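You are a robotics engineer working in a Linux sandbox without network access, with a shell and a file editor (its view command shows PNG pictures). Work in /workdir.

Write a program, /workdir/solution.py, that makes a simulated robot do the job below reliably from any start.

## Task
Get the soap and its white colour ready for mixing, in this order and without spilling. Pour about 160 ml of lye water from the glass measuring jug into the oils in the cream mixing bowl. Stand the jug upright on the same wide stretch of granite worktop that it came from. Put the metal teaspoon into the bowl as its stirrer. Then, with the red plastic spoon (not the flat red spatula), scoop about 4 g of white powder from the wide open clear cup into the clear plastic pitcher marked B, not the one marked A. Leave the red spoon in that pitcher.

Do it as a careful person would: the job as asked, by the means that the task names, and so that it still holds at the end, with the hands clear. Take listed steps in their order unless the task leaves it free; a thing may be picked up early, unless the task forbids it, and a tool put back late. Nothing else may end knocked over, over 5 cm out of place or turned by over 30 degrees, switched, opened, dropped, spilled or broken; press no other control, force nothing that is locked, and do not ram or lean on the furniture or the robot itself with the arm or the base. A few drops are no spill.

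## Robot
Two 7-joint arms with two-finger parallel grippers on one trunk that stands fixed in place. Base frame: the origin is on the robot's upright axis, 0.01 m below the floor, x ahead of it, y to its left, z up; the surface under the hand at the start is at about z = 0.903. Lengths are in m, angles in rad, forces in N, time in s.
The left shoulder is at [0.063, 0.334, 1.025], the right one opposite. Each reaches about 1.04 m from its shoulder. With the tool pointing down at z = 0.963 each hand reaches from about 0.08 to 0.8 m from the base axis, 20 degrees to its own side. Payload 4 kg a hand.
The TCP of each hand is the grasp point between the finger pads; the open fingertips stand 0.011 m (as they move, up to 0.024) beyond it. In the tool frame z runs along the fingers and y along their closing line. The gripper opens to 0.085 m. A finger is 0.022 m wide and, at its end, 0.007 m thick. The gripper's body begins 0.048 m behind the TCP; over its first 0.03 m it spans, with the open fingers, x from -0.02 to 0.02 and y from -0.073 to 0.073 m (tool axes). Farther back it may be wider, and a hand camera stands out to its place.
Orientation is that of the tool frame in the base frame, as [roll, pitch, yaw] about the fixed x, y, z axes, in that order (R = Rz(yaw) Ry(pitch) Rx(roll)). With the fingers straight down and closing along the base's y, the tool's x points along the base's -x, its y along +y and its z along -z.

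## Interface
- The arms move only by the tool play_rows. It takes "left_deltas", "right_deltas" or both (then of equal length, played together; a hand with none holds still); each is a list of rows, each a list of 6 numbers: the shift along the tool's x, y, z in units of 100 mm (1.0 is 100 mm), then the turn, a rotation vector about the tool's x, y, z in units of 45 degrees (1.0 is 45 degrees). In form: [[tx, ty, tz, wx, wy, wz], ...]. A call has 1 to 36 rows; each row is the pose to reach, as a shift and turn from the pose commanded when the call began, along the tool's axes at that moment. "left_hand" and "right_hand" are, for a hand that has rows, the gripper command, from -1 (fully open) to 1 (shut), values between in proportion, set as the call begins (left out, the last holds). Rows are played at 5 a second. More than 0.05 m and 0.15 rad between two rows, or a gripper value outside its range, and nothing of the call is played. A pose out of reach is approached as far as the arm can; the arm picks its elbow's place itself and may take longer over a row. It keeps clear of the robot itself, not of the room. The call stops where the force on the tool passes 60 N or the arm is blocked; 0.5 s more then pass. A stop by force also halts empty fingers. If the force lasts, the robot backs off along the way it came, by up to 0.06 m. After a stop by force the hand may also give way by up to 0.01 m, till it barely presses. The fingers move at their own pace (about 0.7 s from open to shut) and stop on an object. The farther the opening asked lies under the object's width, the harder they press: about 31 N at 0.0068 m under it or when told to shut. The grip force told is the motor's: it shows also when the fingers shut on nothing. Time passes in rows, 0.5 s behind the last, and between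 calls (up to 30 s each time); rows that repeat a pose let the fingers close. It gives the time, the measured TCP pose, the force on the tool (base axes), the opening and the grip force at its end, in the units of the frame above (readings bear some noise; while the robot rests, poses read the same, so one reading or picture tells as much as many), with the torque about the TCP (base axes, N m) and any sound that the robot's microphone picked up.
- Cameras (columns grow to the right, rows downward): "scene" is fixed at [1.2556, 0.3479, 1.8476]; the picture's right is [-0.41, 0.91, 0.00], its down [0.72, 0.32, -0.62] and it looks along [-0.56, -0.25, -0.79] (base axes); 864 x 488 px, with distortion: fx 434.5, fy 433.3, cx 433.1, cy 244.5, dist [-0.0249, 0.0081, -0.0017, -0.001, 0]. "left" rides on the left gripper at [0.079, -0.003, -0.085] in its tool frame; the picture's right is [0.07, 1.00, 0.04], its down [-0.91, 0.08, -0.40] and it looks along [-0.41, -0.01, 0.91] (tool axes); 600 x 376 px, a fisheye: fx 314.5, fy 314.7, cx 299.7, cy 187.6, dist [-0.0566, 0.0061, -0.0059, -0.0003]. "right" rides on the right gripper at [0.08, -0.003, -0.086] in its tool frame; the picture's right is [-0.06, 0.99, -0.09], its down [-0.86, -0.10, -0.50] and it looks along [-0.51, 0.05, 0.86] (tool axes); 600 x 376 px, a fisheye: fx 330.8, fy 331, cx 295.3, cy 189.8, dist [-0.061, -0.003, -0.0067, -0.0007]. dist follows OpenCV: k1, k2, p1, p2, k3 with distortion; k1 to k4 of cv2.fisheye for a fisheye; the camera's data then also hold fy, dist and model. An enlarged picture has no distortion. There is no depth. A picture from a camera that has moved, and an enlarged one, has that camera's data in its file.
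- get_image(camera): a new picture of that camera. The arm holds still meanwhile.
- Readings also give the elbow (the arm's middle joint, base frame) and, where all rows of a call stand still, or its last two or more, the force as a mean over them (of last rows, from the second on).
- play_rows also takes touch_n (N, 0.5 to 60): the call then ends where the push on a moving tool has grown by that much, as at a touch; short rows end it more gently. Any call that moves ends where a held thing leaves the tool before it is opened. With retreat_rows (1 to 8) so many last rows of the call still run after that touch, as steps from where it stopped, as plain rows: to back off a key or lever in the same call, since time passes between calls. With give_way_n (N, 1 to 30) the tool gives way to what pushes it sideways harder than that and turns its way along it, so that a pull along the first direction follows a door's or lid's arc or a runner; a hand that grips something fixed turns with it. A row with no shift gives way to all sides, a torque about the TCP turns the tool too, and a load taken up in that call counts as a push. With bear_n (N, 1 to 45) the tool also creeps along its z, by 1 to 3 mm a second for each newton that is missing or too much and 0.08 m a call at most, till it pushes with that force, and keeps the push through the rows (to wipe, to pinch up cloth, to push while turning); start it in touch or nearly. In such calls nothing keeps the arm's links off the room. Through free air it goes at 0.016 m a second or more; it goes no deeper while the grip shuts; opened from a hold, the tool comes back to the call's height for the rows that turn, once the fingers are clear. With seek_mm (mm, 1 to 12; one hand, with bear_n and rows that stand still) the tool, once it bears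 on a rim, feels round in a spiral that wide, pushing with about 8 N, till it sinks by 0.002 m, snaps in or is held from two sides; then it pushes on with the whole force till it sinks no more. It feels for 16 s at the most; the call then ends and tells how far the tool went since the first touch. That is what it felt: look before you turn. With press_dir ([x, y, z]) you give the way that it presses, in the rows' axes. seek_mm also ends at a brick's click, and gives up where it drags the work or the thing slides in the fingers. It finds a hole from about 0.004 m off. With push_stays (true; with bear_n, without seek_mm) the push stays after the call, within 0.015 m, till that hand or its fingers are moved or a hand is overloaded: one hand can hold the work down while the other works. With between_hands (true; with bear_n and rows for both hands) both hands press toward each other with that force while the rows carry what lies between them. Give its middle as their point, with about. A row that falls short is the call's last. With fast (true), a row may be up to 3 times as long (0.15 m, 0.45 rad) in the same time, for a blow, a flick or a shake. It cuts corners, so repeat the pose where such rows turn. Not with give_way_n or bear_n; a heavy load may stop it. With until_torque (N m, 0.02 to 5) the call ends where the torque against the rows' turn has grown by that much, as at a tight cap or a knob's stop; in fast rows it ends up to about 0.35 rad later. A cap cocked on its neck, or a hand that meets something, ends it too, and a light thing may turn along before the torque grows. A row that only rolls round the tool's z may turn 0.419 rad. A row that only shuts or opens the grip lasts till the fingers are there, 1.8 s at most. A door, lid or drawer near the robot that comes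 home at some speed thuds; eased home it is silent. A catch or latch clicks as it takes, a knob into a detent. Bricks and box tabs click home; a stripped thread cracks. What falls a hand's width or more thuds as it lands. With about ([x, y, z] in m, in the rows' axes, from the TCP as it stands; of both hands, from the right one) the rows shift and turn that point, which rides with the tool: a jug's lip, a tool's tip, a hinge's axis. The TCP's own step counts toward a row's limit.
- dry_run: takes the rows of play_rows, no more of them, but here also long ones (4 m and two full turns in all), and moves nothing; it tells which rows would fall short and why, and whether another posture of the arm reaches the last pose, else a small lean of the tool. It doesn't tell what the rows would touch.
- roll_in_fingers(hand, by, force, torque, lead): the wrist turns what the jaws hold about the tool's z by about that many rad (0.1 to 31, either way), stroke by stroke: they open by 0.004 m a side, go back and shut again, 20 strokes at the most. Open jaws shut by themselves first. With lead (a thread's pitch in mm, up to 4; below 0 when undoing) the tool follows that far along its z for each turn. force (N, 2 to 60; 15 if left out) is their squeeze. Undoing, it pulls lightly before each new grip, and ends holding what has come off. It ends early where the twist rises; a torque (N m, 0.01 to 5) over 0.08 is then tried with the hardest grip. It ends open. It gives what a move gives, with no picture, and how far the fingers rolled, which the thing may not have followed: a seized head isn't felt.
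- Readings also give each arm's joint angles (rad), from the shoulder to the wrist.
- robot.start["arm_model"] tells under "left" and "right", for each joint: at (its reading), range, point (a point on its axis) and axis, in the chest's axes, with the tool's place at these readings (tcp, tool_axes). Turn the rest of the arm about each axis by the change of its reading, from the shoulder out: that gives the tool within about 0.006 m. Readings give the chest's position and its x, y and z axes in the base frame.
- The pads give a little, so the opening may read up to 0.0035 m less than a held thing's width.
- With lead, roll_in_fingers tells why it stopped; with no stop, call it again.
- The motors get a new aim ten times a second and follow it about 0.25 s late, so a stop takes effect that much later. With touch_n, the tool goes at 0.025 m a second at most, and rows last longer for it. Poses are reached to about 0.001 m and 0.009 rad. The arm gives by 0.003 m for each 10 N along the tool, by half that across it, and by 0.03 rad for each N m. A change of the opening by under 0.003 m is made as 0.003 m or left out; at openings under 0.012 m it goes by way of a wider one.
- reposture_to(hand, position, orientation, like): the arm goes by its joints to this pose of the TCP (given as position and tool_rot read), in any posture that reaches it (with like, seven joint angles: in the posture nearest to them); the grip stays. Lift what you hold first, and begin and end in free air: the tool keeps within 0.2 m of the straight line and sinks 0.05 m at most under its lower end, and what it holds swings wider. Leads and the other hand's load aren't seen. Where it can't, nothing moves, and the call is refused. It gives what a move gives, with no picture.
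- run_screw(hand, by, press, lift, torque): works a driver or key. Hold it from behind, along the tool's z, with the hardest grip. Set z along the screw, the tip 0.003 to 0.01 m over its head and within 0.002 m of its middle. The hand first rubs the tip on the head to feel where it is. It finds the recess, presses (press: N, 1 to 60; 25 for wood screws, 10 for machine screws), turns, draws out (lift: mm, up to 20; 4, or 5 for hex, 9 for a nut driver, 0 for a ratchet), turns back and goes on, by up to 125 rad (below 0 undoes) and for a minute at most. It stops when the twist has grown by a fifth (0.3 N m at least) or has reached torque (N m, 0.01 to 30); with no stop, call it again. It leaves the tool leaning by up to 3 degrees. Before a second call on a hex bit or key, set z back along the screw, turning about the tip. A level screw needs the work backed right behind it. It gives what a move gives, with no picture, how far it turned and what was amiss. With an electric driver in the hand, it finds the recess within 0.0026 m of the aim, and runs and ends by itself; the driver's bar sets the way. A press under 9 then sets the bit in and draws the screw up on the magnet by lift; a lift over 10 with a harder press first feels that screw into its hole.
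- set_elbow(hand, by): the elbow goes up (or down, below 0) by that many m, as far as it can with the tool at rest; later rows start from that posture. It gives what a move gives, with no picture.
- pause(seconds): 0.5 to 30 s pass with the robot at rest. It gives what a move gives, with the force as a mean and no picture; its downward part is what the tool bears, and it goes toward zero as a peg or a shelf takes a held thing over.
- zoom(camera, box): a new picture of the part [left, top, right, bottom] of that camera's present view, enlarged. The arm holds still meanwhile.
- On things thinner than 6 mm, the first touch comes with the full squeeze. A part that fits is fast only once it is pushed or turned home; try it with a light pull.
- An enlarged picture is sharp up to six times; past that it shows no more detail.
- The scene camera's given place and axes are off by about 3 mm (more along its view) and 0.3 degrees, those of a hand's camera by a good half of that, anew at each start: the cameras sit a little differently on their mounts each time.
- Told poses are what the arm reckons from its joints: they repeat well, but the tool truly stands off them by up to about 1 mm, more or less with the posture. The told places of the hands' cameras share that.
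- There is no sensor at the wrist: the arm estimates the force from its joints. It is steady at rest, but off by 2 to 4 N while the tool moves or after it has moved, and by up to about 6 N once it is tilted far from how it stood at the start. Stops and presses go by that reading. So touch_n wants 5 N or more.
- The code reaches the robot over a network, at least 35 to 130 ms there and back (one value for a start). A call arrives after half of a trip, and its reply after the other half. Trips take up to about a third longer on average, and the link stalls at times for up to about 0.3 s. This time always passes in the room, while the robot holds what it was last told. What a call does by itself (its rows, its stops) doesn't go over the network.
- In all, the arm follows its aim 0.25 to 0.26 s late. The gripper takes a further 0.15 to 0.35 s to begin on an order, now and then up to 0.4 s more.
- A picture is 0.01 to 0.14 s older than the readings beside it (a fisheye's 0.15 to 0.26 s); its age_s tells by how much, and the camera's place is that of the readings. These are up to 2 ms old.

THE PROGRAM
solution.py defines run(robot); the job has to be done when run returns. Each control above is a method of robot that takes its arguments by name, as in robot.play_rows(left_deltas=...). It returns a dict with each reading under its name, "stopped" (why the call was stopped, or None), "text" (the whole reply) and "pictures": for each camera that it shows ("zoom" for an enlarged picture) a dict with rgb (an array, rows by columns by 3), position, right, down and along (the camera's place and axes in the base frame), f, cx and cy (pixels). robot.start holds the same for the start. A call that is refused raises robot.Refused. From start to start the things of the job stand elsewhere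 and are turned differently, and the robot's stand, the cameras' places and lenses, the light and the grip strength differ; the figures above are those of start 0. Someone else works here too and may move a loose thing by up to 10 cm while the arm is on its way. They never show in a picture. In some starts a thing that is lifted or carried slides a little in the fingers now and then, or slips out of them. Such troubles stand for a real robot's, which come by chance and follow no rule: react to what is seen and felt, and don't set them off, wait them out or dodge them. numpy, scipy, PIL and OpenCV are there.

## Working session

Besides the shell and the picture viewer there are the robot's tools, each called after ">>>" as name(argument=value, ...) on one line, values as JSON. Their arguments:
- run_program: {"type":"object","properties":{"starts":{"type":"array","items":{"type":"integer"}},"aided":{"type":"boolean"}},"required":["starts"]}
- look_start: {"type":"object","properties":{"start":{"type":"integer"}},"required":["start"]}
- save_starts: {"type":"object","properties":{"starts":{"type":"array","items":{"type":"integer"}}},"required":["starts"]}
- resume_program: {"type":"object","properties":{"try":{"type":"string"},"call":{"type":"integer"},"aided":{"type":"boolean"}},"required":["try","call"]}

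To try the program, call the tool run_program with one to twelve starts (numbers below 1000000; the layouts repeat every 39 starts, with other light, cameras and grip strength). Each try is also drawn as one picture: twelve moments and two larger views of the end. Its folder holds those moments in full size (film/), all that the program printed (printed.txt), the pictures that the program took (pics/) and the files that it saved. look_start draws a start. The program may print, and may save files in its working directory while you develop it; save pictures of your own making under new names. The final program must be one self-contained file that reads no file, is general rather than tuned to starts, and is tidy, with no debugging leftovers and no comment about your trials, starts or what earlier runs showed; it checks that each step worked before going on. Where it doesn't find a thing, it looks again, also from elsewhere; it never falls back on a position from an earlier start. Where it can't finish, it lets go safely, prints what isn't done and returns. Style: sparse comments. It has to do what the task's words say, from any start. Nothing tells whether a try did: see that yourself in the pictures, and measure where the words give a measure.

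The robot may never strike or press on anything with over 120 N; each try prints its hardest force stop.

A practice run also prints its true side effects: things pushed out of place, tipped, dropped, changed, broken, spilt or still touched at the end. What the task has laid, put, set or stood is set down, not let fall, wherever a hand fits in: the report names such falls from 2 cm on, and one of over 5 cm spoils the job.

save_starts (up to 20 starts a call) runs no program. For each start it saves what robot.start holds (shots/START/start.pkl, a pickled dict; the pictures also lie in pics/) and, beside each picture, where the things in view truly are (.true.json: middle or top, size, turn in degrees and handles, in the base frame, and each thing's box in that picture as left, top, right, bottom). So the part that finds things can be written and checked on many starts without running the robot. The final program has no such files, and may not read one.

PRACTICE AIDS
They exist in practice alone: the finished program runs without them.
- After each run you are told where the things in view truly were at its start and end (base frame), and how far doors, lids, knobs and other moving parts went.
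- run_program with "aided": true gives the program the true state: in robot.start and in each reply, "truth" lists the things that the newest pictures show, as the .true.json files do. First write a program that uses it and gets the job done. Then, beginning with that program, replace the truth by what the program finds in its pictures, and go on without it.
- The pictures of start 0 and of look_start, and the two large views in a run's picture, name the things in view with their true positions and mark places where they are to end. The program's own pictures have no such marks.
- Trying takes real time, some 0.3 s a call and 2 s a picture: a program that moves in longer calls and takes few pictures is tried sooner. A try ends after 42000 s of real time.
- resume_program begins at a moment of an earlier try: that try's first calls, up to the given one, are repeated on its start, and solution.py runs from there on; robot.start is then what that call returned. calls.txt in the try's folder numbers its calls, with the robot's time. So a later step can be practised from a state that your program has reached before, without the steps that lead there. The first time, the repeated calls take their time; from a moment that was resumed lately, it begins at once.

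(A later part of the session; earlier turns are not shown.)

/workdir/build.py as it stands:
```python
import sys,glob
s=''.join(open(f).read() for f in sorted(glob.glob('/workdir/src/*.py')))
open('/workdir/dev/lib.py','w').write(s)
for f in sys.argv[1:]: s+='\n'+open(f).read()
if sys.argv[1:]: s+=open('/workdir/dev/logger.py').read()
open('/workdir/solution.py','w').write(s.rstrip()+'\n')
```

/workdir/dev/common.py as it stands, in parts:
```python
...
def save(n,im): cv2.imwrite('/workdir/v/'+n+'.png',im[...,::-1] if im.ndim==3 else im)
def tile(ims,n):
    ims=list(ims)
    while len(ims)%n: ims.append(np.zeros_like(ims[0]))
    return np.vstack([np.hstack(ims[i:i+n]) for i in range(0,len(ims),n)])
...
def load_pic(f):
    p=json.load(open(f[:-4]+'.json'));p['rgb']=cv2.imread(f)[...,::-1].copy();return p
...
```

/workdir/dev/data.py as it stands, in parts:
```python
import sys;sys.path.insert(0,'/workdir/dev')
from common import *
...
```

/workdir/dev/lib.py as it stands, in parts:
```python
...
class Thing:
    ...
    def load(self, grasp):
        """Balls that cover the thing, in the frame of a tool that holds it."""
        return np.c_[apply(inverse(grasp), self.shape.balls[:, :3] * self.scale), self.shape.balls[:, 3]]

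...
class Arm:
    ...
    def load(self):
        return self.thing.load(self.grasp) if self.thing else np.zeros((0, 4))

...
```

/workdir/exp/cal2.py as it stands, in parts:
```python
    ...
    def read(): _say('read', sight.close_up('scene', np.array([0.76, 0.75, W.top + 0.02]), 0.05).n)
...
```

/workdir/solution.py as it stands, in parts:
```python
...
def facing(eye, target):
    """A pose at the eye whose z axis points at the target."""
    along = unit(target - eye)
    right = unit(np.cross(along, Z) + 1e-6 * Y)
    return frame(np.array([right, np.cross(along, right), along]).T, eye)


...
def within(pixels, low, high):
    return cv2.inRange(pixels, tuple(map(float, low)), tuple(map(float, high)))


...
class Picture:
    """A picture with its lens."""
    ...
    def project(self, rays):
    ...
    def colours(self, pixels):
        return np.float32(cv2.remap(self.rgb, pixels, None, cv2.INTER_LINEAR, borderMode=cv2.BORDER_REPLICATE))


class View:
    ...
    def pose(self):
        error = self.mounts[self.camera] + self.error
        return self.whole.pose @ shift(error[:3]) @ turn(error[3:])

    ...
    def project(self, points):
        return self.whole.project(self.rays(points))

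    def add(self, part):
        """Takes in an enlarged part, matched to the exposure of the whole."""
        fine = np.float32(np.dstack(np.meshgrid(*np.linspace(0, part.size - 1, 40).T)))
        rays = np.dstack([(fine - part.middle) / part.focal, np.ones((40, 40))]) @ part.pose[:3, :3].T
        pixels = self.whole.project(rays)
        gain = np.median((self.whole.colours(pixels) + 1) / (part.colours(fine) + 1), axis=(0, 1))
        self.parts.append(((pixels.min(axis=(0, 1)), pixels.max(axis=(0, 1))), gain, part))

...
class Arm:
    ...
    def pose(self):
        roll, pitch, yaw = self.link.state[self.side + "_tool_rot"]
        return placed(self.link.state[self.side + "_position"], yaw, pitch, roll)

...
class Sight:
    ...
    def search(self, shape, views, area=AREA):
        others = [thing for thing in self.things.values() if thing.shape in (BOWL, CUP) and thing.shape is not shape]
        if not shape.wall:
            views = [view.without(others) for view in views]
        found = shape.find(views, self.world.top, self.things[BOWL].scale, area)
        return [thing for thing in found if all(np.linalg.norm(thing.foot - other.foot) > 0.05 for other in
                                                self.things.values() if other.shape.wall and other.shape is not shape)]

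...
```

View /workdir/v/a.png

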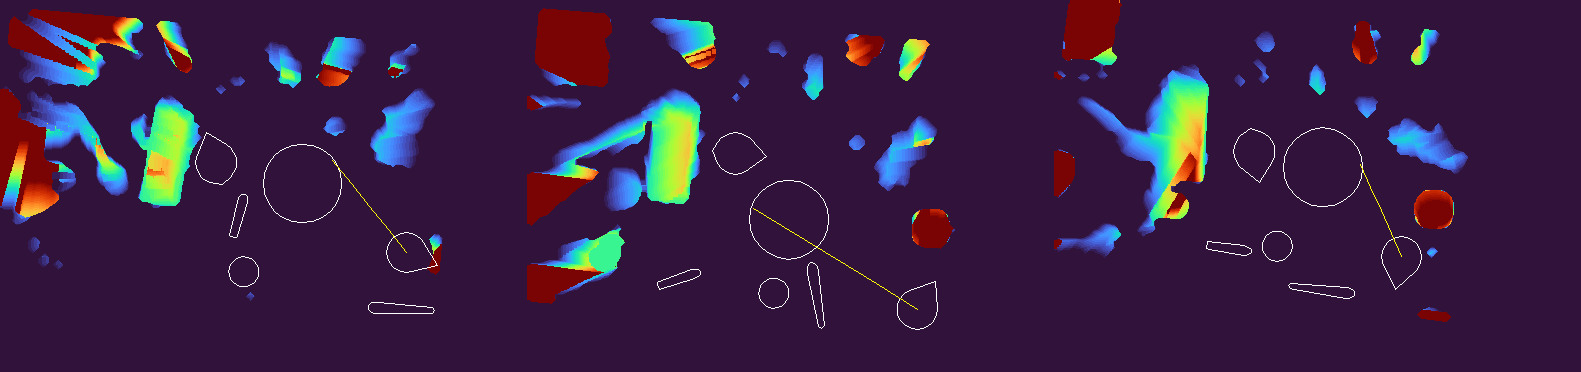

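```bash
cd /workdir && python3 build.py && cp -r src src_043 && python3 - <<'E'
import ast,re,collections
s=open('solution.py').read();t=ast.parse(s)
print(len(s.splitlines()),'lines; longest',max(map(len,s.splitlines())))
words=collections.Counter(re.findall(r'\w+',s))
names=set()
for n in ast.walk(t):
    if isinstance(n,(ast.FunctionDef,ast.ClassDef)): names.add(n.name)
    if isinstance(n,ast.Name) and isinstance(n.ctx,ast.Store): names.add(n.id)
    if isinstance(n,ast.Attribute) and isinstance(n.ctx,ast.Store): names.add(n.attr)
    if isinstance(n,ast.alias): names.add(n.asname or n.name)
print('once:',[n for n in names if words[n]==1])
for f in ast.walk(t):
    if isinstance(f,ast.FunctionDef):
        loads={n.id for n in ast.walk(f) if isinstance(n,ast.Name) and isinstance(n.ctx,ast.Load)}
        un=[n.id for n in ast.walk(f) if isinstance(n,ast.Name) and isinstance(n.ctx,ast.Store) and n.id not in loads and n.id!='_']+[a.arg for a in f.args.args if a.arg not in loads and a.arg!='self']
        if un: print('unused in',f.name,un)
print([l.strip() for l in s.splitlines() if re.search(r'open\(|truth|pickle|np\.save|np\.load|print\(',l)])
print('\n'.join(l.strip() for l in s.splitlines() if '#' in l and '-----' not in l))
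print(s[:700])
print([39*(1800+7*i)+l for i,l in enumerate([30,31,32,33,34,35,36,37,9,17,0,19])])
E
```

```text
1802 lines; longest 120
once: []
unused in calibrate ['target', 'target']
['print(f"Poured about {self.at_first - kept:.0f} ml.")', 'print(f"Scooped about {self.grams:.1f} g.")', 'print(f"Trouble: {trouble}.")', 'print(f"Trouble: {trouble}.")', 'print(f"Not done: {step.goal}.")']
# For the left hand: where its camera is, where it looks and which way it sits on the hand. It rests at the last one.
# The fingers pinch the middle of a flat of the wall, a little behind its side.
# With the tip short of the middle the handle grazes the wall, so that is the last choice.
"""Soap making: pour lye into the oils, add the stirrer, spoon white powder into pitcher B."""
import copy
import itertools
from types import SimpleNamespace as Plan

import cv2
import numpy as np
from scipy import ndimage
from scipy.spatial.transform import Rotation, Slerp

X, Y, Z = np.eye(3)
rad = np.radians


class Trouble(Exception):
    """A step that did not work."""


class Lost(Trouble):
    """A thing that has to be searched for."""


# ---------------------------------------------------------------- geometry

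def unit(v):
    v = np.asarray(v, float)
    return v / (np.linalg.norm(v, axis=-1, keepdims=True) + 1e-12)


def heading(yaw):
    return np.array([np.cos(yaw), np.sin(yaw)
[70230, 70504, 70778, 71052, 71326, 71600, 71874, 72148, 72393, 72674, 72930, 73222]
```

```bash
cd /workdir && grep -n "target" src/06_worktop.py
```

```text
61:    for error, target in zip(errors[1:].reshape(-1, 6), list(views[0].mounts.values()) + [v.error for v in views]):
62:        target += error
```

>>> run_program(starts=[70230,70504,70778,71052,71326,71600,71874,72148,72393,72674,72930,73222])

```text
start 70230: the program ran to its end; ended at 614 s after 401 calls; force stops 0; side effects: teaspoon was let fall 4 cm into its place; picture: runs/043_start70230/film.png
truly, at the start (base frame, m): glass measuring jug middle [0.336, -0.29, 0.944], turned 120.0 degrees; mixing bowl middle [0.624, -0.141, 0.953], turned 176.0 degrees; teaspoon middle [0.414, -0.088, 0.899], turned -52.0 degrees; plastic spoon middle [0.332, 0.253, 0.895], turned 68.0 degrees; clear powder cup middle [0.445, 0.091, 0.931], turned -153.0 degrees; plastic pitcher middle [0.627, 0.071, 0.961], turned -166.0 degrees; funnel middle [0.527, -0.386, 0.952], turned 6.0 degrees; tub lid middle [0.517, 0.454, 1.004], turned 17.0 degrees
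truly, at the end (base frame, m): glass measuring jug middle [0.339, -0.29, 0.944], turned 122.0 degrees; mixing bowl middle [0.625, -0.141, 0.953], turned 176.0 degrees; granite worktop top [0.654, -0.172, 0.892], turned 176.0 degrees; plastic spoon middle [0.612, 0.053, 0.973], turned 87.0 degrees; clear powder cup middle [0.445, 0.091, 0.931], turned -153.0 degrees; plastic pitcher middle [0.627, 0.07, 0.961], turned -167.0 degrees; tub lid middle [0.517, 0.454, 1.004], turned 17.0 degrees; sodium hydroxide tub middle [0.517, 0.454, 0.953], turned 17.0 degrees; funnel middle [0.527, -0.386, 0.952], turned 6.0 degrees
Poured about 170 ml.
Scooped about 3.9 g.

start 70504: the program ran to its end; ended at 608 s after 441 calls; force stops 0; side effects: teaspoon was let fall 3 cm into its place; picture: runs/043_start70504/film.png
truly, at the start (base frame, m): glass measuring jug middle [0.532, -0.262, 0.932], turned -180.0 degrees; mixing bowl middle [0.541, 0.043, 0.94], turned 100.0 degrees; granite worktop top [0.651, 0.018, 0.88], turned -174.0 degrees; teaspoon middle [0.294, -0.125, 0.887], turned 135.0 degrees; plastic spoon middle [0.374, 0.242, 0.883], turned 143.0 degrees; clear powder cup middle [0.315, 0.084, 0.918], turned -149.0 degrees; plastic pitcher middle [0.63, 0.307, 0.948], turned -157.0 degrees
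truly, at the end (base frame, m): glass measuring jug middle [0.532, -0.263, 0.932], turned 180.0 degrees; mixing bowl middle [0.541, 0.043, 0.94], turned 100.0 degrees; granite worktop top [0.651, 0.018, 0.88], turned -174.0 degrees; plastic spoon middle [0.615, 0.293, 0.961], turned 63.0 degrees; clear powder cup middle [0.315, 0.084, 0.918], turned -149.0 degrees; plastic pitcher middle [0.632, 0.31, 0.948], turned -158.0 degrees
truly, parts that move: top tool chest drawer slides from 0 (shut) to 464 (open) mm: 0 at the start, 0 to 0 on the way, 0 at the end
Poured about 157 ml.
Scooped about 3.8 g.

start 70778: the program ran to its end; ended at 544 s after 380 calls; force stops 0; side effects: none; picture: runs/043_start70778/film.png
truly, at the start (base frame, m): glass measuring jug middle [0.452, -0.227, 0.935], turned 43.0 degrees; mixing bowl middle [0.595, 0.035, 0.943], turned -174.0 degrees; teaspoon middle [0.252, 0.186, 0.89], turned 122.0 degrees; plastic spoon middle [0.291, 0.016, 0.886], turned -152.0 degrees; clear powder cup middle [0.365, 0.163, 0.921], turned 169.0 degrees; plastic pitcher middle [0.59, 0.26, 0.951], turned 113.0 degrees
truly, at the end (base frame, m): glass measuring jug middle [0.452, -0.226, 0.935], turned 43.0 degrees; mixing bowl middle [0.595, 0.035, 0.943], turned -174.0 degrees; granite worktop top [0.63, 0.01, 0.883], turned -174.0 degrees; plastic spoon middle [0.584, 0.257, 0.963], turned 84.0 degrees; clear powder cup middle [0.365, 0.163, 0.921], turned 169.0 degrees; plastic pitcher middle [0.59, 0.261, 0.951], turned 113.0 degrees
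truly, parts that move: washing-up liquid pump slides from 0 (shut) to 13 (open) mm: -0 at the start, -0 to -0 on the way, -0 at the end; top tool chest drawer slides from 0 (shut) to 464 (open) mm: 0 at the start, 0 to 0 on the way, 0 at the end; second tool chest drawer slides from 0 (shut) to 464 (open) mm: 0 at the start, 0 to 0 on the way, 0 at the end
Poured about 170 ml.
Scooped about 3.9 g.

start 71052: the program ran to its end; ended at 549 s after 372 calls; force stops 0; side effects: none; picture: runs/043_start71052/film.png
truly, at the start (base frame, m): glass measuring jug middle [0.436, -0.327, 0.944], turned -166.0 degrees; mixing bowl middle [0.529, 0.021, 0.952], turned -95.0 degrees; granite worktop top [0.609, -0.023, 0.892], turned -179.0 degrees; teaspoon middle [0.281, 0.346, 0.899], turned -180.0 degrees; plastic spoon middle [0.229, -0.299, 0.895], turned 46.0 degrees; clear powder cup middle [0.253, 0.163, 0.93], turned 120.0 degrees; plastic pitcher middle [0.53, 0.274, 0.96], turned 162.0 degrees; tub lid middle [0.332, 0.56, 1.003], turned -176.0 degrees; sodium hydroxide tub middle [0.332, 0.56, 0.952], turned -176.0 degrees
truly, at the end (base frame, m): glass measuring jug middle [0.437, -0.327, 0.944], turned -166.0 degrees; mixing bowl middle [0.529, 0.021, 0.952], turned -95.0 degrees; granite worktop top [0.609, -0.023, 0.892], turned -179.0 degrees; plastic spoon middle [0.52, 0.262, 0.972], turned 95.0 degrees; clear powder cup middle [0.253, 0.163, 0.93], turned 120.0 degrees; plastic pitcher middle [0.53, 0.272, 0.96], turned 163.0 degrees; tub lid middle [0.332, 0.56, 1.003], turned -176.0 degrees; sodium hydroxide tub middle [0.332, 0.56, 0.952], turned -176.0 degrees
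truly, parts that move: washing-up liquid pump slides from 0 (shut) to 13 (open) mm: -0 at the start, -0 to -0 on the way, -0 at the end; top tool chest drawer slides from 0 (shut) to 461 (open) mm: 0 at the start, 0 to 0 on the way, 0 at the end
Poured about 163 ml.
Scooped about 4.0 g.

start 71326: the program ran to its end; ended at 548 s after 373 calls; force stops 0; side effects: teaspoon was let fall 3 cm into its place; picture: runs/043_start71326/film.png
truly, at the start (base frame, m): glass measuring jug middle [0.398, -0.33, 0.962], turned 64.0 degrees; mixing bowl middle [0.586, 0.03, 0.97], turned 92.0 degrees; granite worktop top [0.633, -0.045, 0.909], turned 179.0 degrees; teaspoon middle [0.273, 0.325, 0.916], turned -121.0 degrees; plastic spoon middle [0.212, 0.041, 0.912], turned 96.0 degrees; clear powder cup middle [0.333, 0.121, 0.948], turned 97.0 degrees; plastic pitcher middle [0.429, 0.304, 0.979], turned 77.0 degrees; tub lid middle [0.415, 0.543, 1.023], turned 22.0 degrees
truly, at the end (base frame, m): glass measuring jug middle [0.398, -0.329, 0.962], turned 64.0 degrees; mixing bowl middle [0.586, 0.03, 0.97], turned 92.0 degrees; granite worktop top [0.633, -0.045, 0.909], turned 179.0 degrees; plastic spoon middle [0.433, 0.303, 0.991], turned 97.0 degrees; clear powder cup middle [0.333, 0.121, 0.948], turned 97.0 degrees; plastic pitcher middle [0.429, 0.306, 0.979], turned 76.0 degrees; tub lid middle [0.415, 0.543, 1.023], turned 22.0 degrees; sodium hydroxide tub middle [0.415, 0.543, 0.97], turned 22.0 degrees
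Poured about 163 ml.
Scooped about 4.0 g.

start 71600: the program ran to its end; ended at 786 s after 510 calls; force stops 0; side effects: none; picture: runs/043_start71600/film.png
truly, at the start (base frame, m): glass measuring jug middle [0.438, -0.361, 0.953], turned 22.0 degrees; mixing bowl middle [0.602, 0.03, 0.961], turned -173.0 degrees; teaspoon middle [0.287, -0.142, 0.908], turned -91.0 degrees; plastic spoon middle [0.308, 0.271, 0.904], turned 139.0 degrees; clear powder cup middle [0.251, 0.161, 0.939], turned 52.0 degrees; plastic pitcher middle [0.564, 0.268, 0.97], turned 106.0 degrees; tub lid middle [0.643, -0.347, 1.008], turned 116.0 degrees
truly, at the end (base frame, m): glass measuring jug middle [0.44, -0.36, 0.953], turned 21.0 degrees; mixing bowl middle [0.602, 0.03, 0.961], turned -173.0 degrees; granite worktop top [0.637, 0.005, 0.901], turned -173.0 degrees; plastic spoon middle [0.558, 0.263, 0.982], turned 83.0 degrees; clear powder cup middle [0.251, 0.161, 0.939], turned 52.0 degrees; plastic pitcher middle [0.564, 0.268, 0.97], turned 106.0 degrees
truly, parts that move: washing-up liquid pump slides from 0 (shut) to 13 (open) mm: -0 at the start, -0 to -0 on the way, -0 at the end; top tool chest drawer slides from 0 (shut) to 466 (open) mm: 0 at the start, 0 to 0 on the way, 0 at the end
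Poured about 160 ml.
Trouble: the teaspoon seems to have been moved.
Trouble: the teaspoon seems to have been moved.
Scooped about 3.7 g.

start 71874: the program ran to its end; ended at 602 s after 408 calls; force stops 0; side effects: none; picture: runs/043_start71874/film.png
truly, at the start (base frame, m): glass measuring jug middle [0.429, -0.324, 0.934], turned -131.0 degrees; mixing bowl middle [0.55, -0.053, 0.942], turned 3.0 degrees; granite worktop top [0.663, -0.05, 0.882], turned -177.0 degrees; teaspoon middle [0.291, 0.268, 0.889], turned 102.0 degrees; plastic spoon middle [0.278, -0.113, 0.885], turned 70.0 degrees; clear powder cup middle [0.409, 0.229, 0.92], turned -94.0 degrees; plastic pitcher middle [0.647, 0.223, 0.951], turned 159.0 degrees; tub lid middle [0.359, 0.522, 0.993], turned 81.0 degrees; kaolin clay tub middle [0.359, 0.522, 0.942], turned 81.0 degrees
truly, at the end (base frame, m): glass measuring jug middle [0.43, -0.321, 0.934], turned -132.0 degrees; mixing bowl middle [0.55, -0.053, 0.942], turned 3.0 degrees; granite worktop top [0.663, -0.05, 0.882], turned -177.0 degrees; plastic spoon middle [0.633, 0.213, 0.962], turned 73.0 degrees; clear powder cup middle [0.409, 0.229, 0.92], turned -94.0 degrees; plastic pitcher middle [0.647, 0.223, 0.951], turned 158.0 degrees; tub lid middle [0.359, 0.522, 0.993], turned 81.0 degrees; kaolin clay tub middle [0.359, 0.522, 0.942], turned 81.0 degrees
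Poured about 165 ml.
Scooped about 4.2 g.

start 72148: the program ran to its end; ended at 538 s after 368 calls; force stops 0; side effects: none; picture: runs/043_start72148/film.png
truly, at the start (base frame, m): glass measuring jug middle [0.32, -0.425, 0.946], turned 100.0 degrees; mixing bowl middle [0.585, -0.125, 0.954], turned 174.0 degrees; teaspoon middle [0.42, 0.032, 0.901], turned 91.0 degrees; plastic spoon middle [0.452, 0.269, 0.897], turned 106.0 degrees; clear powder cup middle [0.305, 0.067, 0.932], turned 103.0 degrees; plastic pitcher middle [0.59, 0.132, 0.963], turned 50.0 degrees
truly, at the end (base frame, m): glass measuring jug middle [0.32, -0.424, 0.946], turned 100.0 degrees; mixing bowl middle [0.585, -0.125, 0.954], turned 174.0 degrees; granite worktop top [0.614, -0.157, 0.894], turned 174.0 degrees; plastic spoon middle [0.597, 0.126, 0.974], turned 85.0 degrees; clear powder cup middle [0.305, 0.067, 0.932], turned 103.0 degrees; plastic pitcher middle [0.59, 0.132, 0.963], turned 50.0 degrees; purple mica pouch middle [0.539, 0.495, 0.999], turned 171.0 degrees
Poured about 161 ml.
Scooped about 3.7 g.

start 72393: the program ran to its end; ended at 747 s after 505 calls; force stops 0; side effects: teaspoon was let fall 3 cm into its place; picture: runs/043_start72393/film.png
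truly, at the start (base frame, m): glass measuring jug middle [0.502, -0.227, 0.948], turned 27.0 degrees; mixing bowl middle [0.589, 0.021, 0.957], turned -174.0 degrees; teaspoon middle [0.349, 0.351, 0.903], turned -163.0 degrees; plastic spoon middle [0.349, -0.22, 0.899], turned 132.0 degrees; clear powder cup middle [0.352, 0.049, 0.935], turned -94.0 degrees; plastic pitcher middle [0.6, 0.26, 0.965], turned -166.0 degrees
truly, at the end (base frame, m): glass measuring jug middle [0.503, -0.227, 0.948], turned 29.0 degrees; mixing bowl middle [0.589, 0.021, 0.957], turned -174.0 degrees; granite worktop top [0.624, -0.005, 0.896], turned -174.0 degrees; plastic spoon middle [0.588, 0.24, 0.977], turned 83.0 degrees; clear powder cup middle [0.352, 0.049, 0.935], turned -94.0 degrees; plastic pitcher middle [0.599, 0.258, 0.965], turned -166.0 degrees
truly, parts that move: top tool chest drawer slides from 0 (shut) to 466 (open) mm: 0 at the start, 0 to 0 on the way, 0 at the end
Poured about 160 ml.
Trouble: the teaspoon seems to have been moved.
Trouble: the left arm did not get through: stopped (left hand): the held thing left the tool; the commanded pose is now the measured one.
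Scooped about 4.4 g.

start 72674: the program ran to its end; ended at 557 s after 372 calls; force stops 0; side effects: none; picture: runs/043_start72674/film.png
truly, at the start (base frame, m): glass measuring jug middle [0.488, -0.294, 0.951], turned -60.0 degrees; mixing bowl middle [0.741, -0.034, 0.959], turned -177.0 degrees; teaspoon middle [0.363, 0.328, 0.904], turned 11.0 degrees; plastic spoon middle [0.418, -0.024, 0.901], turned 12.0 degrees; clear powder cup middle [0.442, 0.184, 0.937], turned 177.0 degrees; plastic pitcher middle [0.698, 0.162, 0.967], turned -175.0 degrees
truly, at the end (base frame, m): glass measuring jug middle [0.486, -0.292, 0.951], turned -59.0 degrees; mixing bowl middle [0.741, -0.034, 0.959], turned -177.0 degrees; granite worktop top [0.774, -0.062, 0.899], turned -177.0 degrees; plastic spoon middle [0.68, 0.148, 0.979], turned 78.0 degrees; clear powder cup middle [0.442, 0.184, 0.937], turned 177.0 degrees; plastic pitcher middle [0.698, 0.162, 0.967], turned -175.0 degrees
truly, parts that move: washing-up liquid pump slides from 0 (shut) to 13 (open) mm: -0 at the start, -0 to -0 on the way, -0 at the end
Poured about 156 ml.
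Scooped about 4.1 g.

start 72930: the program ran to its end; ended at 529 s after 372 calls; force stops 0; side effects: teaspoon was let fall 3 cm into its place; picture: runs/043_start72930/film.png
truly, at the start (base frame, m): glass measuring jug middle [0.349, -0.442, 0.955], turned 67.0 degrees; mixing bowl middle [0.566, -0.107, 0.963], turned 175.0 degrees; teaspoon middle [0.468, 0.085, 0.91], turned -15.0 degrees; plastic spoon middle [0.189, -0.403, 0.906], turned 87.0 degrees; clear powder cup middle [0.301, 0.07, 0.941], turned -117.0 degrees; plastic pitcher middle [0.639, 0.156, 0.971], turned -163.0 degrees
truly, at the end (base frame, m): glass measuring jug middle [0.351, -0.441, 0.955], turned 68.0 degrees; mixing bowl middle [0.566, -0.107, 0.963], turned 175.0 degrees; granite worktop top [0.596, -0.14, 0.903], turned 175.0 degrees; plastic spoon middle [0.619, 0.164, 0.983], turned -45.0 degrees; clear powder cup middle [0.301, 0.07, 0.941], turned -117.0 degrees; plastic pitcher middle [0.639, 0.156, 0.971], turned -163.0 degrees
truly, parts that move: kitchen scale tare button slides from 0 (shut) to 2 (open) mm: -0 at the start, -0 to -0 on the way, -0 at the end; hob power key slides from 0 (shut) to 1 (open) mm: -0 at the start, -0 to -0 on the way, -0 at the end
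Poured about 168 ml.
Scooped about 3.9 g.

start 73222: the program ran to its end; ended at 669 s after 440 calls; force stops 0; side effects: teaspoon was let fall 4 cm into its place; picture: runs/043_start73222/film.png
truly, at the start (base frame, m): glass measuring jug middle [0.298, -0.198, 0.964], turned -14.0 degrees; mixing bowl middle [0.604, 0.052, 0.972], turned -175.0 degrees; teaspoon middle [0.254, 0.319, 0.918], turned -41.0 degrees; plastic spoon middle [0.545, -0.18, 0.914], turned 99.0 degrees; clear powder cup middle [0.317, 0.195, 0.95], turned 74.0 degrees; plastic pitcher middle [0.527, 0.304, 0.981], turned 8.0 degrees
truly, at the end (base frame, m): glass measuring jug middle [0.299, -0.197, 0.964], turned -14.0 degrees; mixing bowl middle [0.604, 0.052, 0.972], turned -175.0 degrees; granite worktop top [0.639, 0.025, 0.911], turned -175.0 degrees; plastic spoon middle [0.528, 0.316, 0.993], turned -47.0 degrees; clear powder cup middle [0.317, 0.195, 0.95], turned 74.0 degrees; plastic pitcher middle [0.527, 0.304, 0.981], turned 8.0 degrees
truly, parts that move: washing-up liquid pump slides from 0 (shut) to 13 (open) mm: -0 at the start, -0 to -0 on the way, -0 at the end; hob power key slides from 0 (shut) to 2 (open) mm: -0 at the start, -0 to -0 on the way, -0 at the end; second tool chest drawer slides from 0 (shut) to 475 (open) mm: 0 at the start, 0 to 0 on the way, 0 at the end
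Poured about 168 ml.
Trouble: the teaspoon seems to have been moved.
Scooped about 4.3 g.
```

```bash
cd /workdir && cmp solution.py runs/043_start70230/solution.py && echo same && cat > /tmp/e.py <<'E'
import sys;sys.path.insert(0,'/workdir/dev')
from data import *
R={70230:((.625,-.141),(.627,.07),.892),70504:((.541,.043),(.632,.31),.88),70778:((.595,.035),(.59,.261),.883),71052:((.529,.021),(.53,.272),.892),
71326:((.586,.03),(.429,.306),.909),71600:((.602,.03),(.564,.268),.901),71874:((.55,-.053),(.647,.223),.882),72148:((.585,-.125),(.59,.132),.894),
72393:((.589,.021),(.599,.258),.896),72674:((.741,-.034),(.698,.162),.899),72930:((.566,-.107),(.639,.156),.903),73222:((.604,.052),(.527,.304),.911)}
B,P=[],[]
for s,(b,p,top) in R.items():
    fs=sorted(glob.glob(f'/workdir/runs/043_start{s}/pics/*.png'),key=lambda f:int(os.path.basename(f).split('_')[0]))
    def best(c,half,fs,w):
        out=None
        for f in fs:
            pic=Picture(load_pic(f));eye=pic.pose[:3,3];F=facing(eye,c);u=np.linspace(-half,half,w)
            pts=c+u[None,:,None]*F[:3,0]+u[:,None,None]*F[:3,1];px=pic.project(pts-eye)
            ok=(within(px,(0,0),pic.size-1)>0).mean();im=pic.colours(px)
            sc=ok**6*pic.focal[0]**0.7/np.linalg.norm(c-eye)*abs(F[2,2])**2*(im.max(2)>75).mean()**4
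            if out is None or sc>out[0]: out=sc,np.uint8(im)
        cv2.putText(out[1],str(s),(3,14),0,0.5,(0,0,255),2);return out[1]
    B.append(best(np.r_[b,top+0.04],0.105,fs[-70:],260));P.append(best(np.r_[p,top+0.05],0.09,fs[-8:],260))
save('a',tile(B+P,6))
E
export OPENBLAS_NUM_THREADS=1; python3 /tmp/e.py
```

```text
same
```

View /workdir/v/a.png

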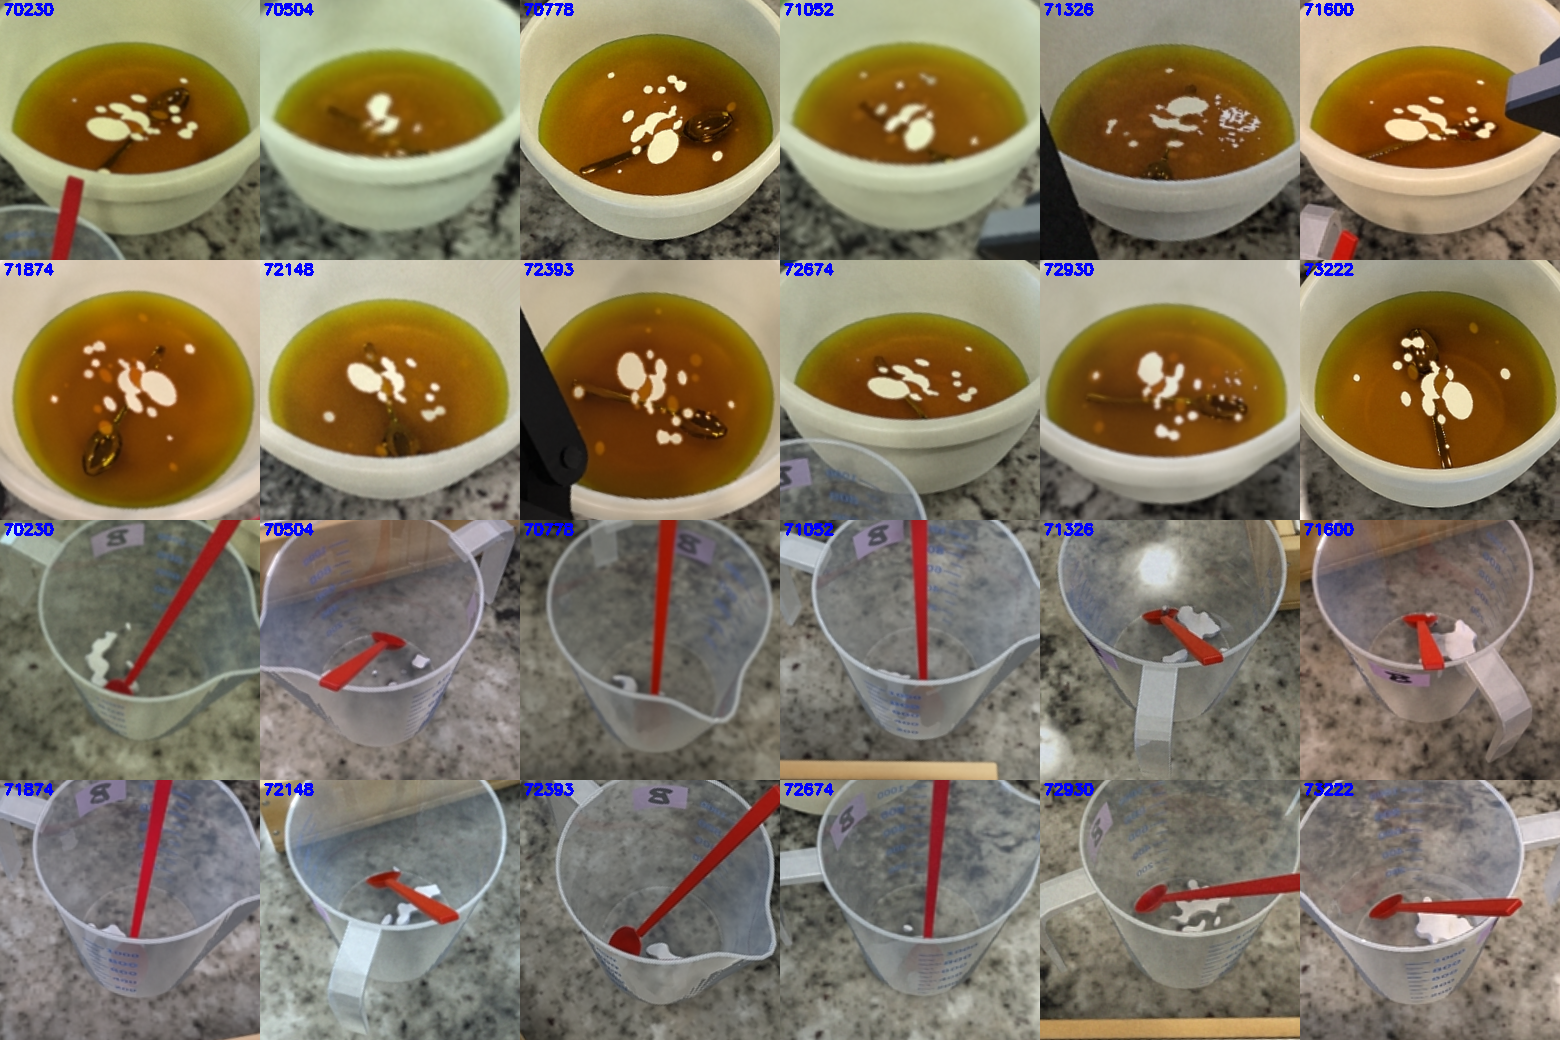

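View /workdir/runs/043_start72393/film.png

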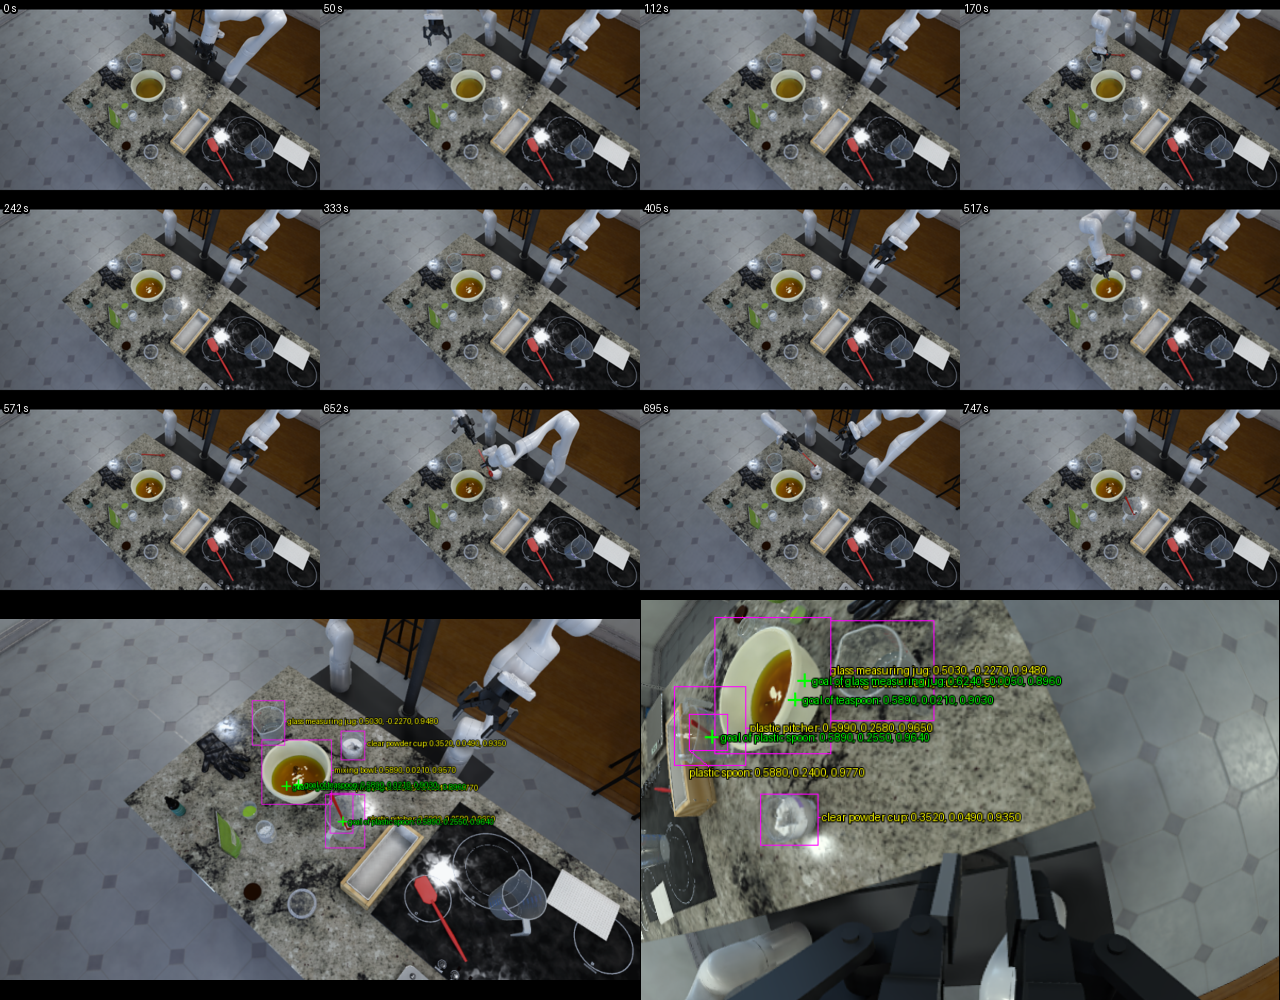

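```bash
cd /workdir && cat > /tmp/e2.py <<'E'
exec(open('/tmp/e.py').read().split('B,P=')[0])
ims=[]
for s in (70504,70778,71052,71874,72393,72674):
    b,p,top=R[s];c=np.r_[p,top+0.01];C={}
    fs=sorted(glob.glob(f'/workdir/runs/043_start{s}/pics/*.png'),key=lambda f:int(os.path.basename(f).split('_')[0]))
    for f in fs[-13:]:
        pic=Picture(load_pic(f));eye=pic.pose[:3,3];F=facing(eye,c);u=np.linspace(-0.07,0.07,210)
        px=pic.project(c+u[None,:,None]*F[:3,0]+u[:,None,None]*F[:3,1]-eye);ok=(within(px,(0,0),pic.size-1)>0).mean()
        if ok>0.8: C[tuple(np.round(eye,2))]=np.uint8(pic.colours(px))
    row=(list(C.values())+[np.zeros((210,210,3),np.uint8)]*6)[:6];cv2.putText(row[0],str(s),(3,14),0,0.5,(0,0,255),2);ims+=row
save('a',tile(ims,6))
E
export OPENBLAS_NUM_THREADS=1; python3 /tmp/e2.py
```

```text
(no output)
```

View /workdir/v/a.png

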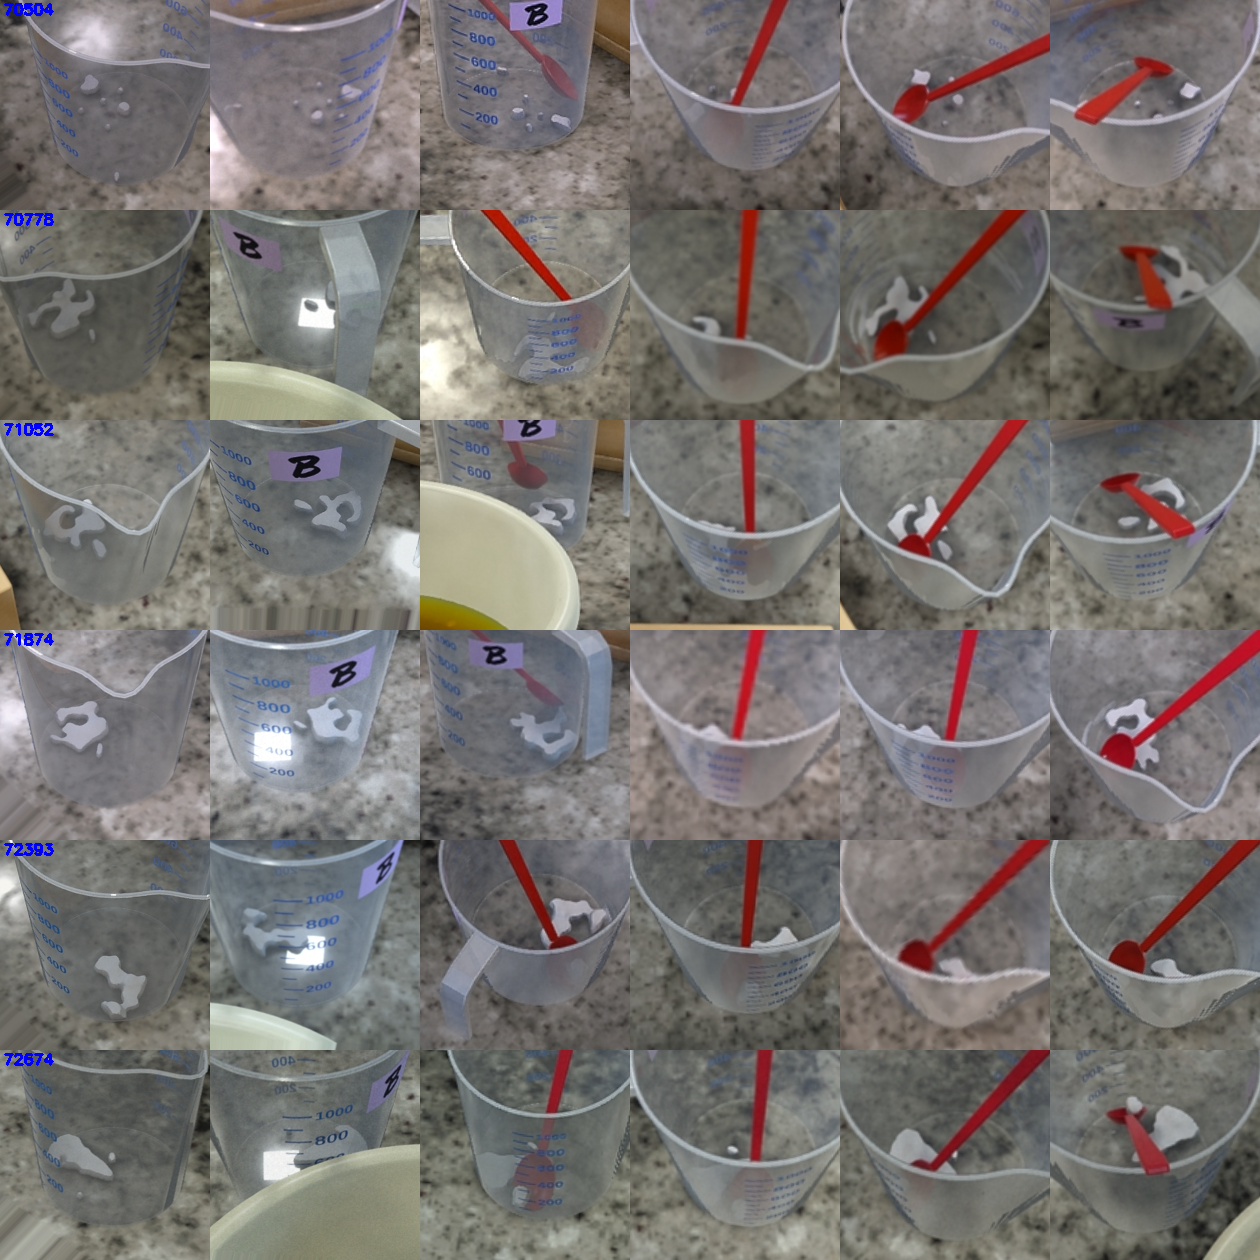

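```bash
cd /workdir && tail -160 runs/043_start70504/calls.txt | head -3; ls runs/043_start70504/pics/*.png | wc -l; cat > /tmp/e3.py <<'E'
import sys;sys.path.insert(0,'/workdir/dev')
from data import *
fs=sorted(glob.glob(f'/workdir/runs/{sys.argv[1]}/pics/*.png'),key=lambda f:int(os.path.basename(f).split('_')[0]))
ims=[]
for f in [f for f in fs if 'zoom' in f][-int(sys.argv[2]):-4]:
    im=load_pic(f)['rgb'];h,w=im.shape[:2];m=min(h,w);im=cv2.resize(im[(h-m)//2:(h+m)//2,(w-m)//2:(w+m)//2],(196,196),interpolation=cv2.INTER_AREA)
    cv2.putText(im,os.path.basename(f).split('_')[0],(3,14),0,0.5,(255,255,0),1);ims.append(im)
save('a',tile(ims,8))
E
export OPENBLAS_NUM_THREADS=1; python3 /tmp/e3.py 043_start70504 36
```

```text
282 395.8 s get_image
283 395.9 s zoom
284 397.5 s play_rows
242
```

View /workdir/v/a.png

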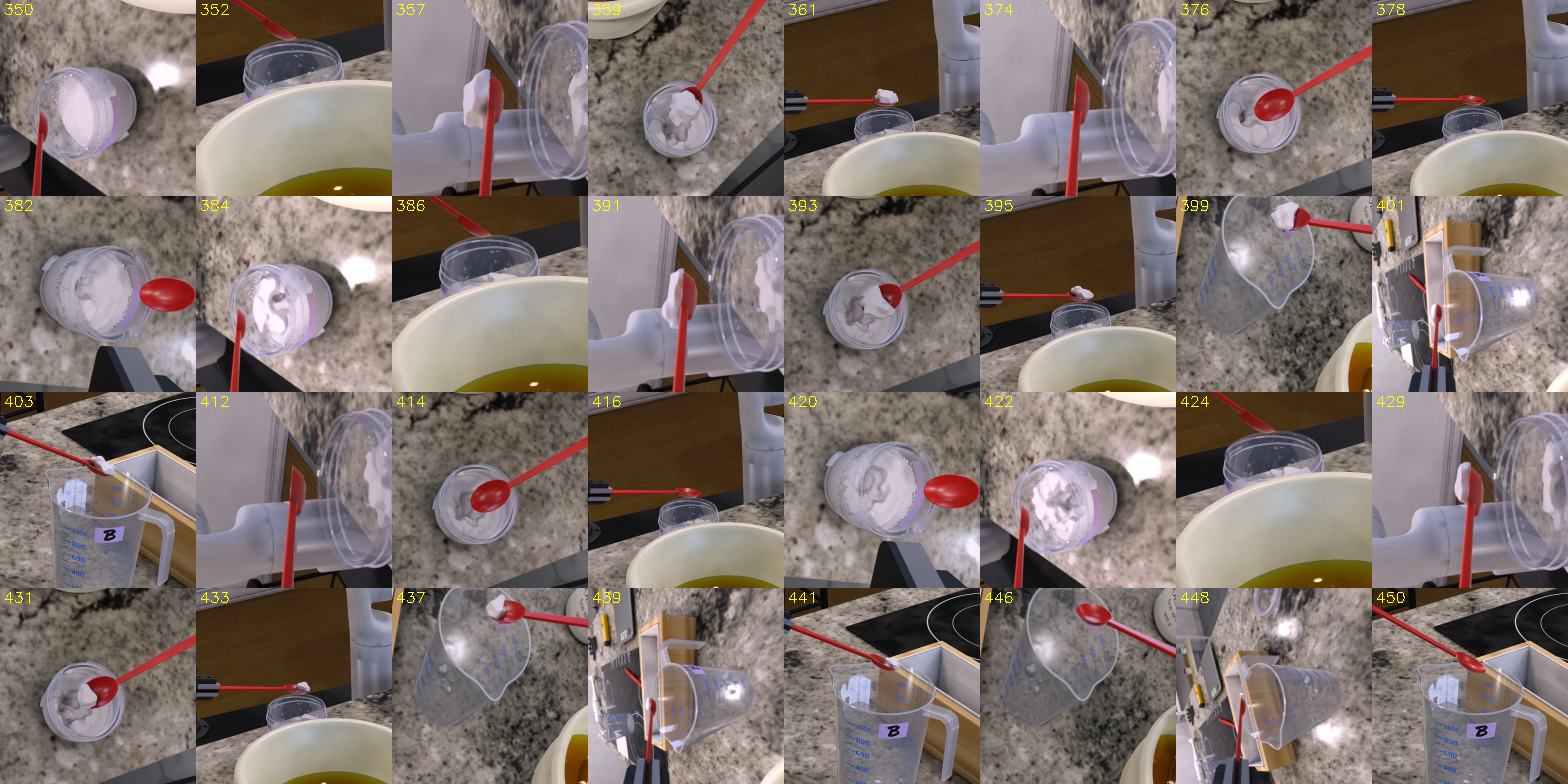

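```bash
cd /workdir && cat exp/cal2.py; grep -h -E "powder_on|pitcher B" runs/028_start1001/out.txt runs/028_start3926/out.txt runs/040_start104/out.txt | cut -c1-100 | head -30; ls runs | grep -E "^(028|040|021)"; python3 - <<'E'
import json
for c in ['scene','left','right']:
    print([(t['name'],t.get('centre')) for t in json.load(open(f'/workdir/shots/31/pics/000_{c}.true.json'))['things'] if 'scale' in t['name']])
E
```

```text
LIMIT = 3000
def run(robot):
    sight = quick(robot); link = sight.link; W = sight.world; L, R = link.arms; st = Colour(sight)
    H = W.heights.copy(); H[ROOM.xy[..., 0] > 0.78] = 0; W.furnish(H)
    P = W.things[PITCHER].pose; gp = pinch([-0.098, 0, 0.108], rad(35), 1)
    K = placed([0.84, 0.75, W.top + 0.0195], rad(40))
    def read(): _say('read', sight.close_up('scene', np.array([0.76, 0.75, W.top + 0.02]), 0.05).n)
    route = [P @ gp @ shift(-0.08 * Z), P @ gp, shift(0.16 * Z) @ P @ gp, shift([-0.05, -0.15, 0.15]) @ K @ gp, shift(0.07 * Z) @ K @ gp, shift(0.02 * Z) @ K @ gp]
    W.furnish(H * 0.5); L.grip(0.045); begin(ranked([Plan(arm=L, route=route)], skip=(PITCHER,), trust=4)[0]); W.furnish(H)
    L.move([P @ gp], step=0.015); L.grip(0); L.move(route[2:], ease=True); L.follow([K @ gp], step=0.006)
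    L.grip(0.045); L.move([K @ gp @ shift(-0.08 * Z), shift(0.1 * Z) @ K @ gp @ shift(-0.2 * Z)]); read()
    W.things[PITCHER].pose = K
    sight.rest()
    spoon = W.things[SPOON]
    st.fetch = choose(W, 'take', lambda: st.fetches(spoon)); st.pick(st.fetch.pick, spoon); st.hand_over(st.holder)
    arm = st.holder; sight.rest(arm.other)
    out = []
    for dose in range(2):
        st.grams = 0.0
        for _ in range(8):
            if st.grams < st.AMOUNT - 0.45: st.spoonful(arm)
        read(); out.append(round(float(st.grams), 1))
    print(out)
  #61 t123 powder_on 3.67 (0.0s)
  #91 t173 powder_on 1.59 (0.0s)
  #121 t222 powder_on 3.94 (0.0s)
  #151 t271 powder_on 1.16 (0.0s)
  #181 t322 powder_on 1.57 (0.0s)
  #209 t371 powder_on 2.05 (0.0s)
  #238 t420 powder_on 2.48 (0.0s)
  #266 t465 powder_on 1.09 (0.0s)
  #297 t518 powder_on 2.43 (0.0s)
  #61 t122 powder_on 3.34 (0.0s)
  #96 t178 powder_on 1.28 (0.0s)
  #132 t236 powder_on 3.84 (0.0s)
  #166 t293 powder_on 1.33 (0.0s)
  #201 t351 powder_on 0.84 (0.0s)
  #235 t408 powder_on 1.40 (0.0s)
  #270 t464 powder_on 1.71 (0.0s)
  #304 t519 powder_on 1.36 (0.0s)
  #339 t579 powder_on 2.57 (0.0s)
  #65 t128 powder_on 3.25 (0.3s)
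  #99 t184 powder_on 0.53 (0.3s)
  #133 t239 powder_on 4.56 (0.3s)
021_start26
021_start65
028_start1001
028_start3926
040_start104
040_start143
040_start182
040_start221
[]
[]
[]
```

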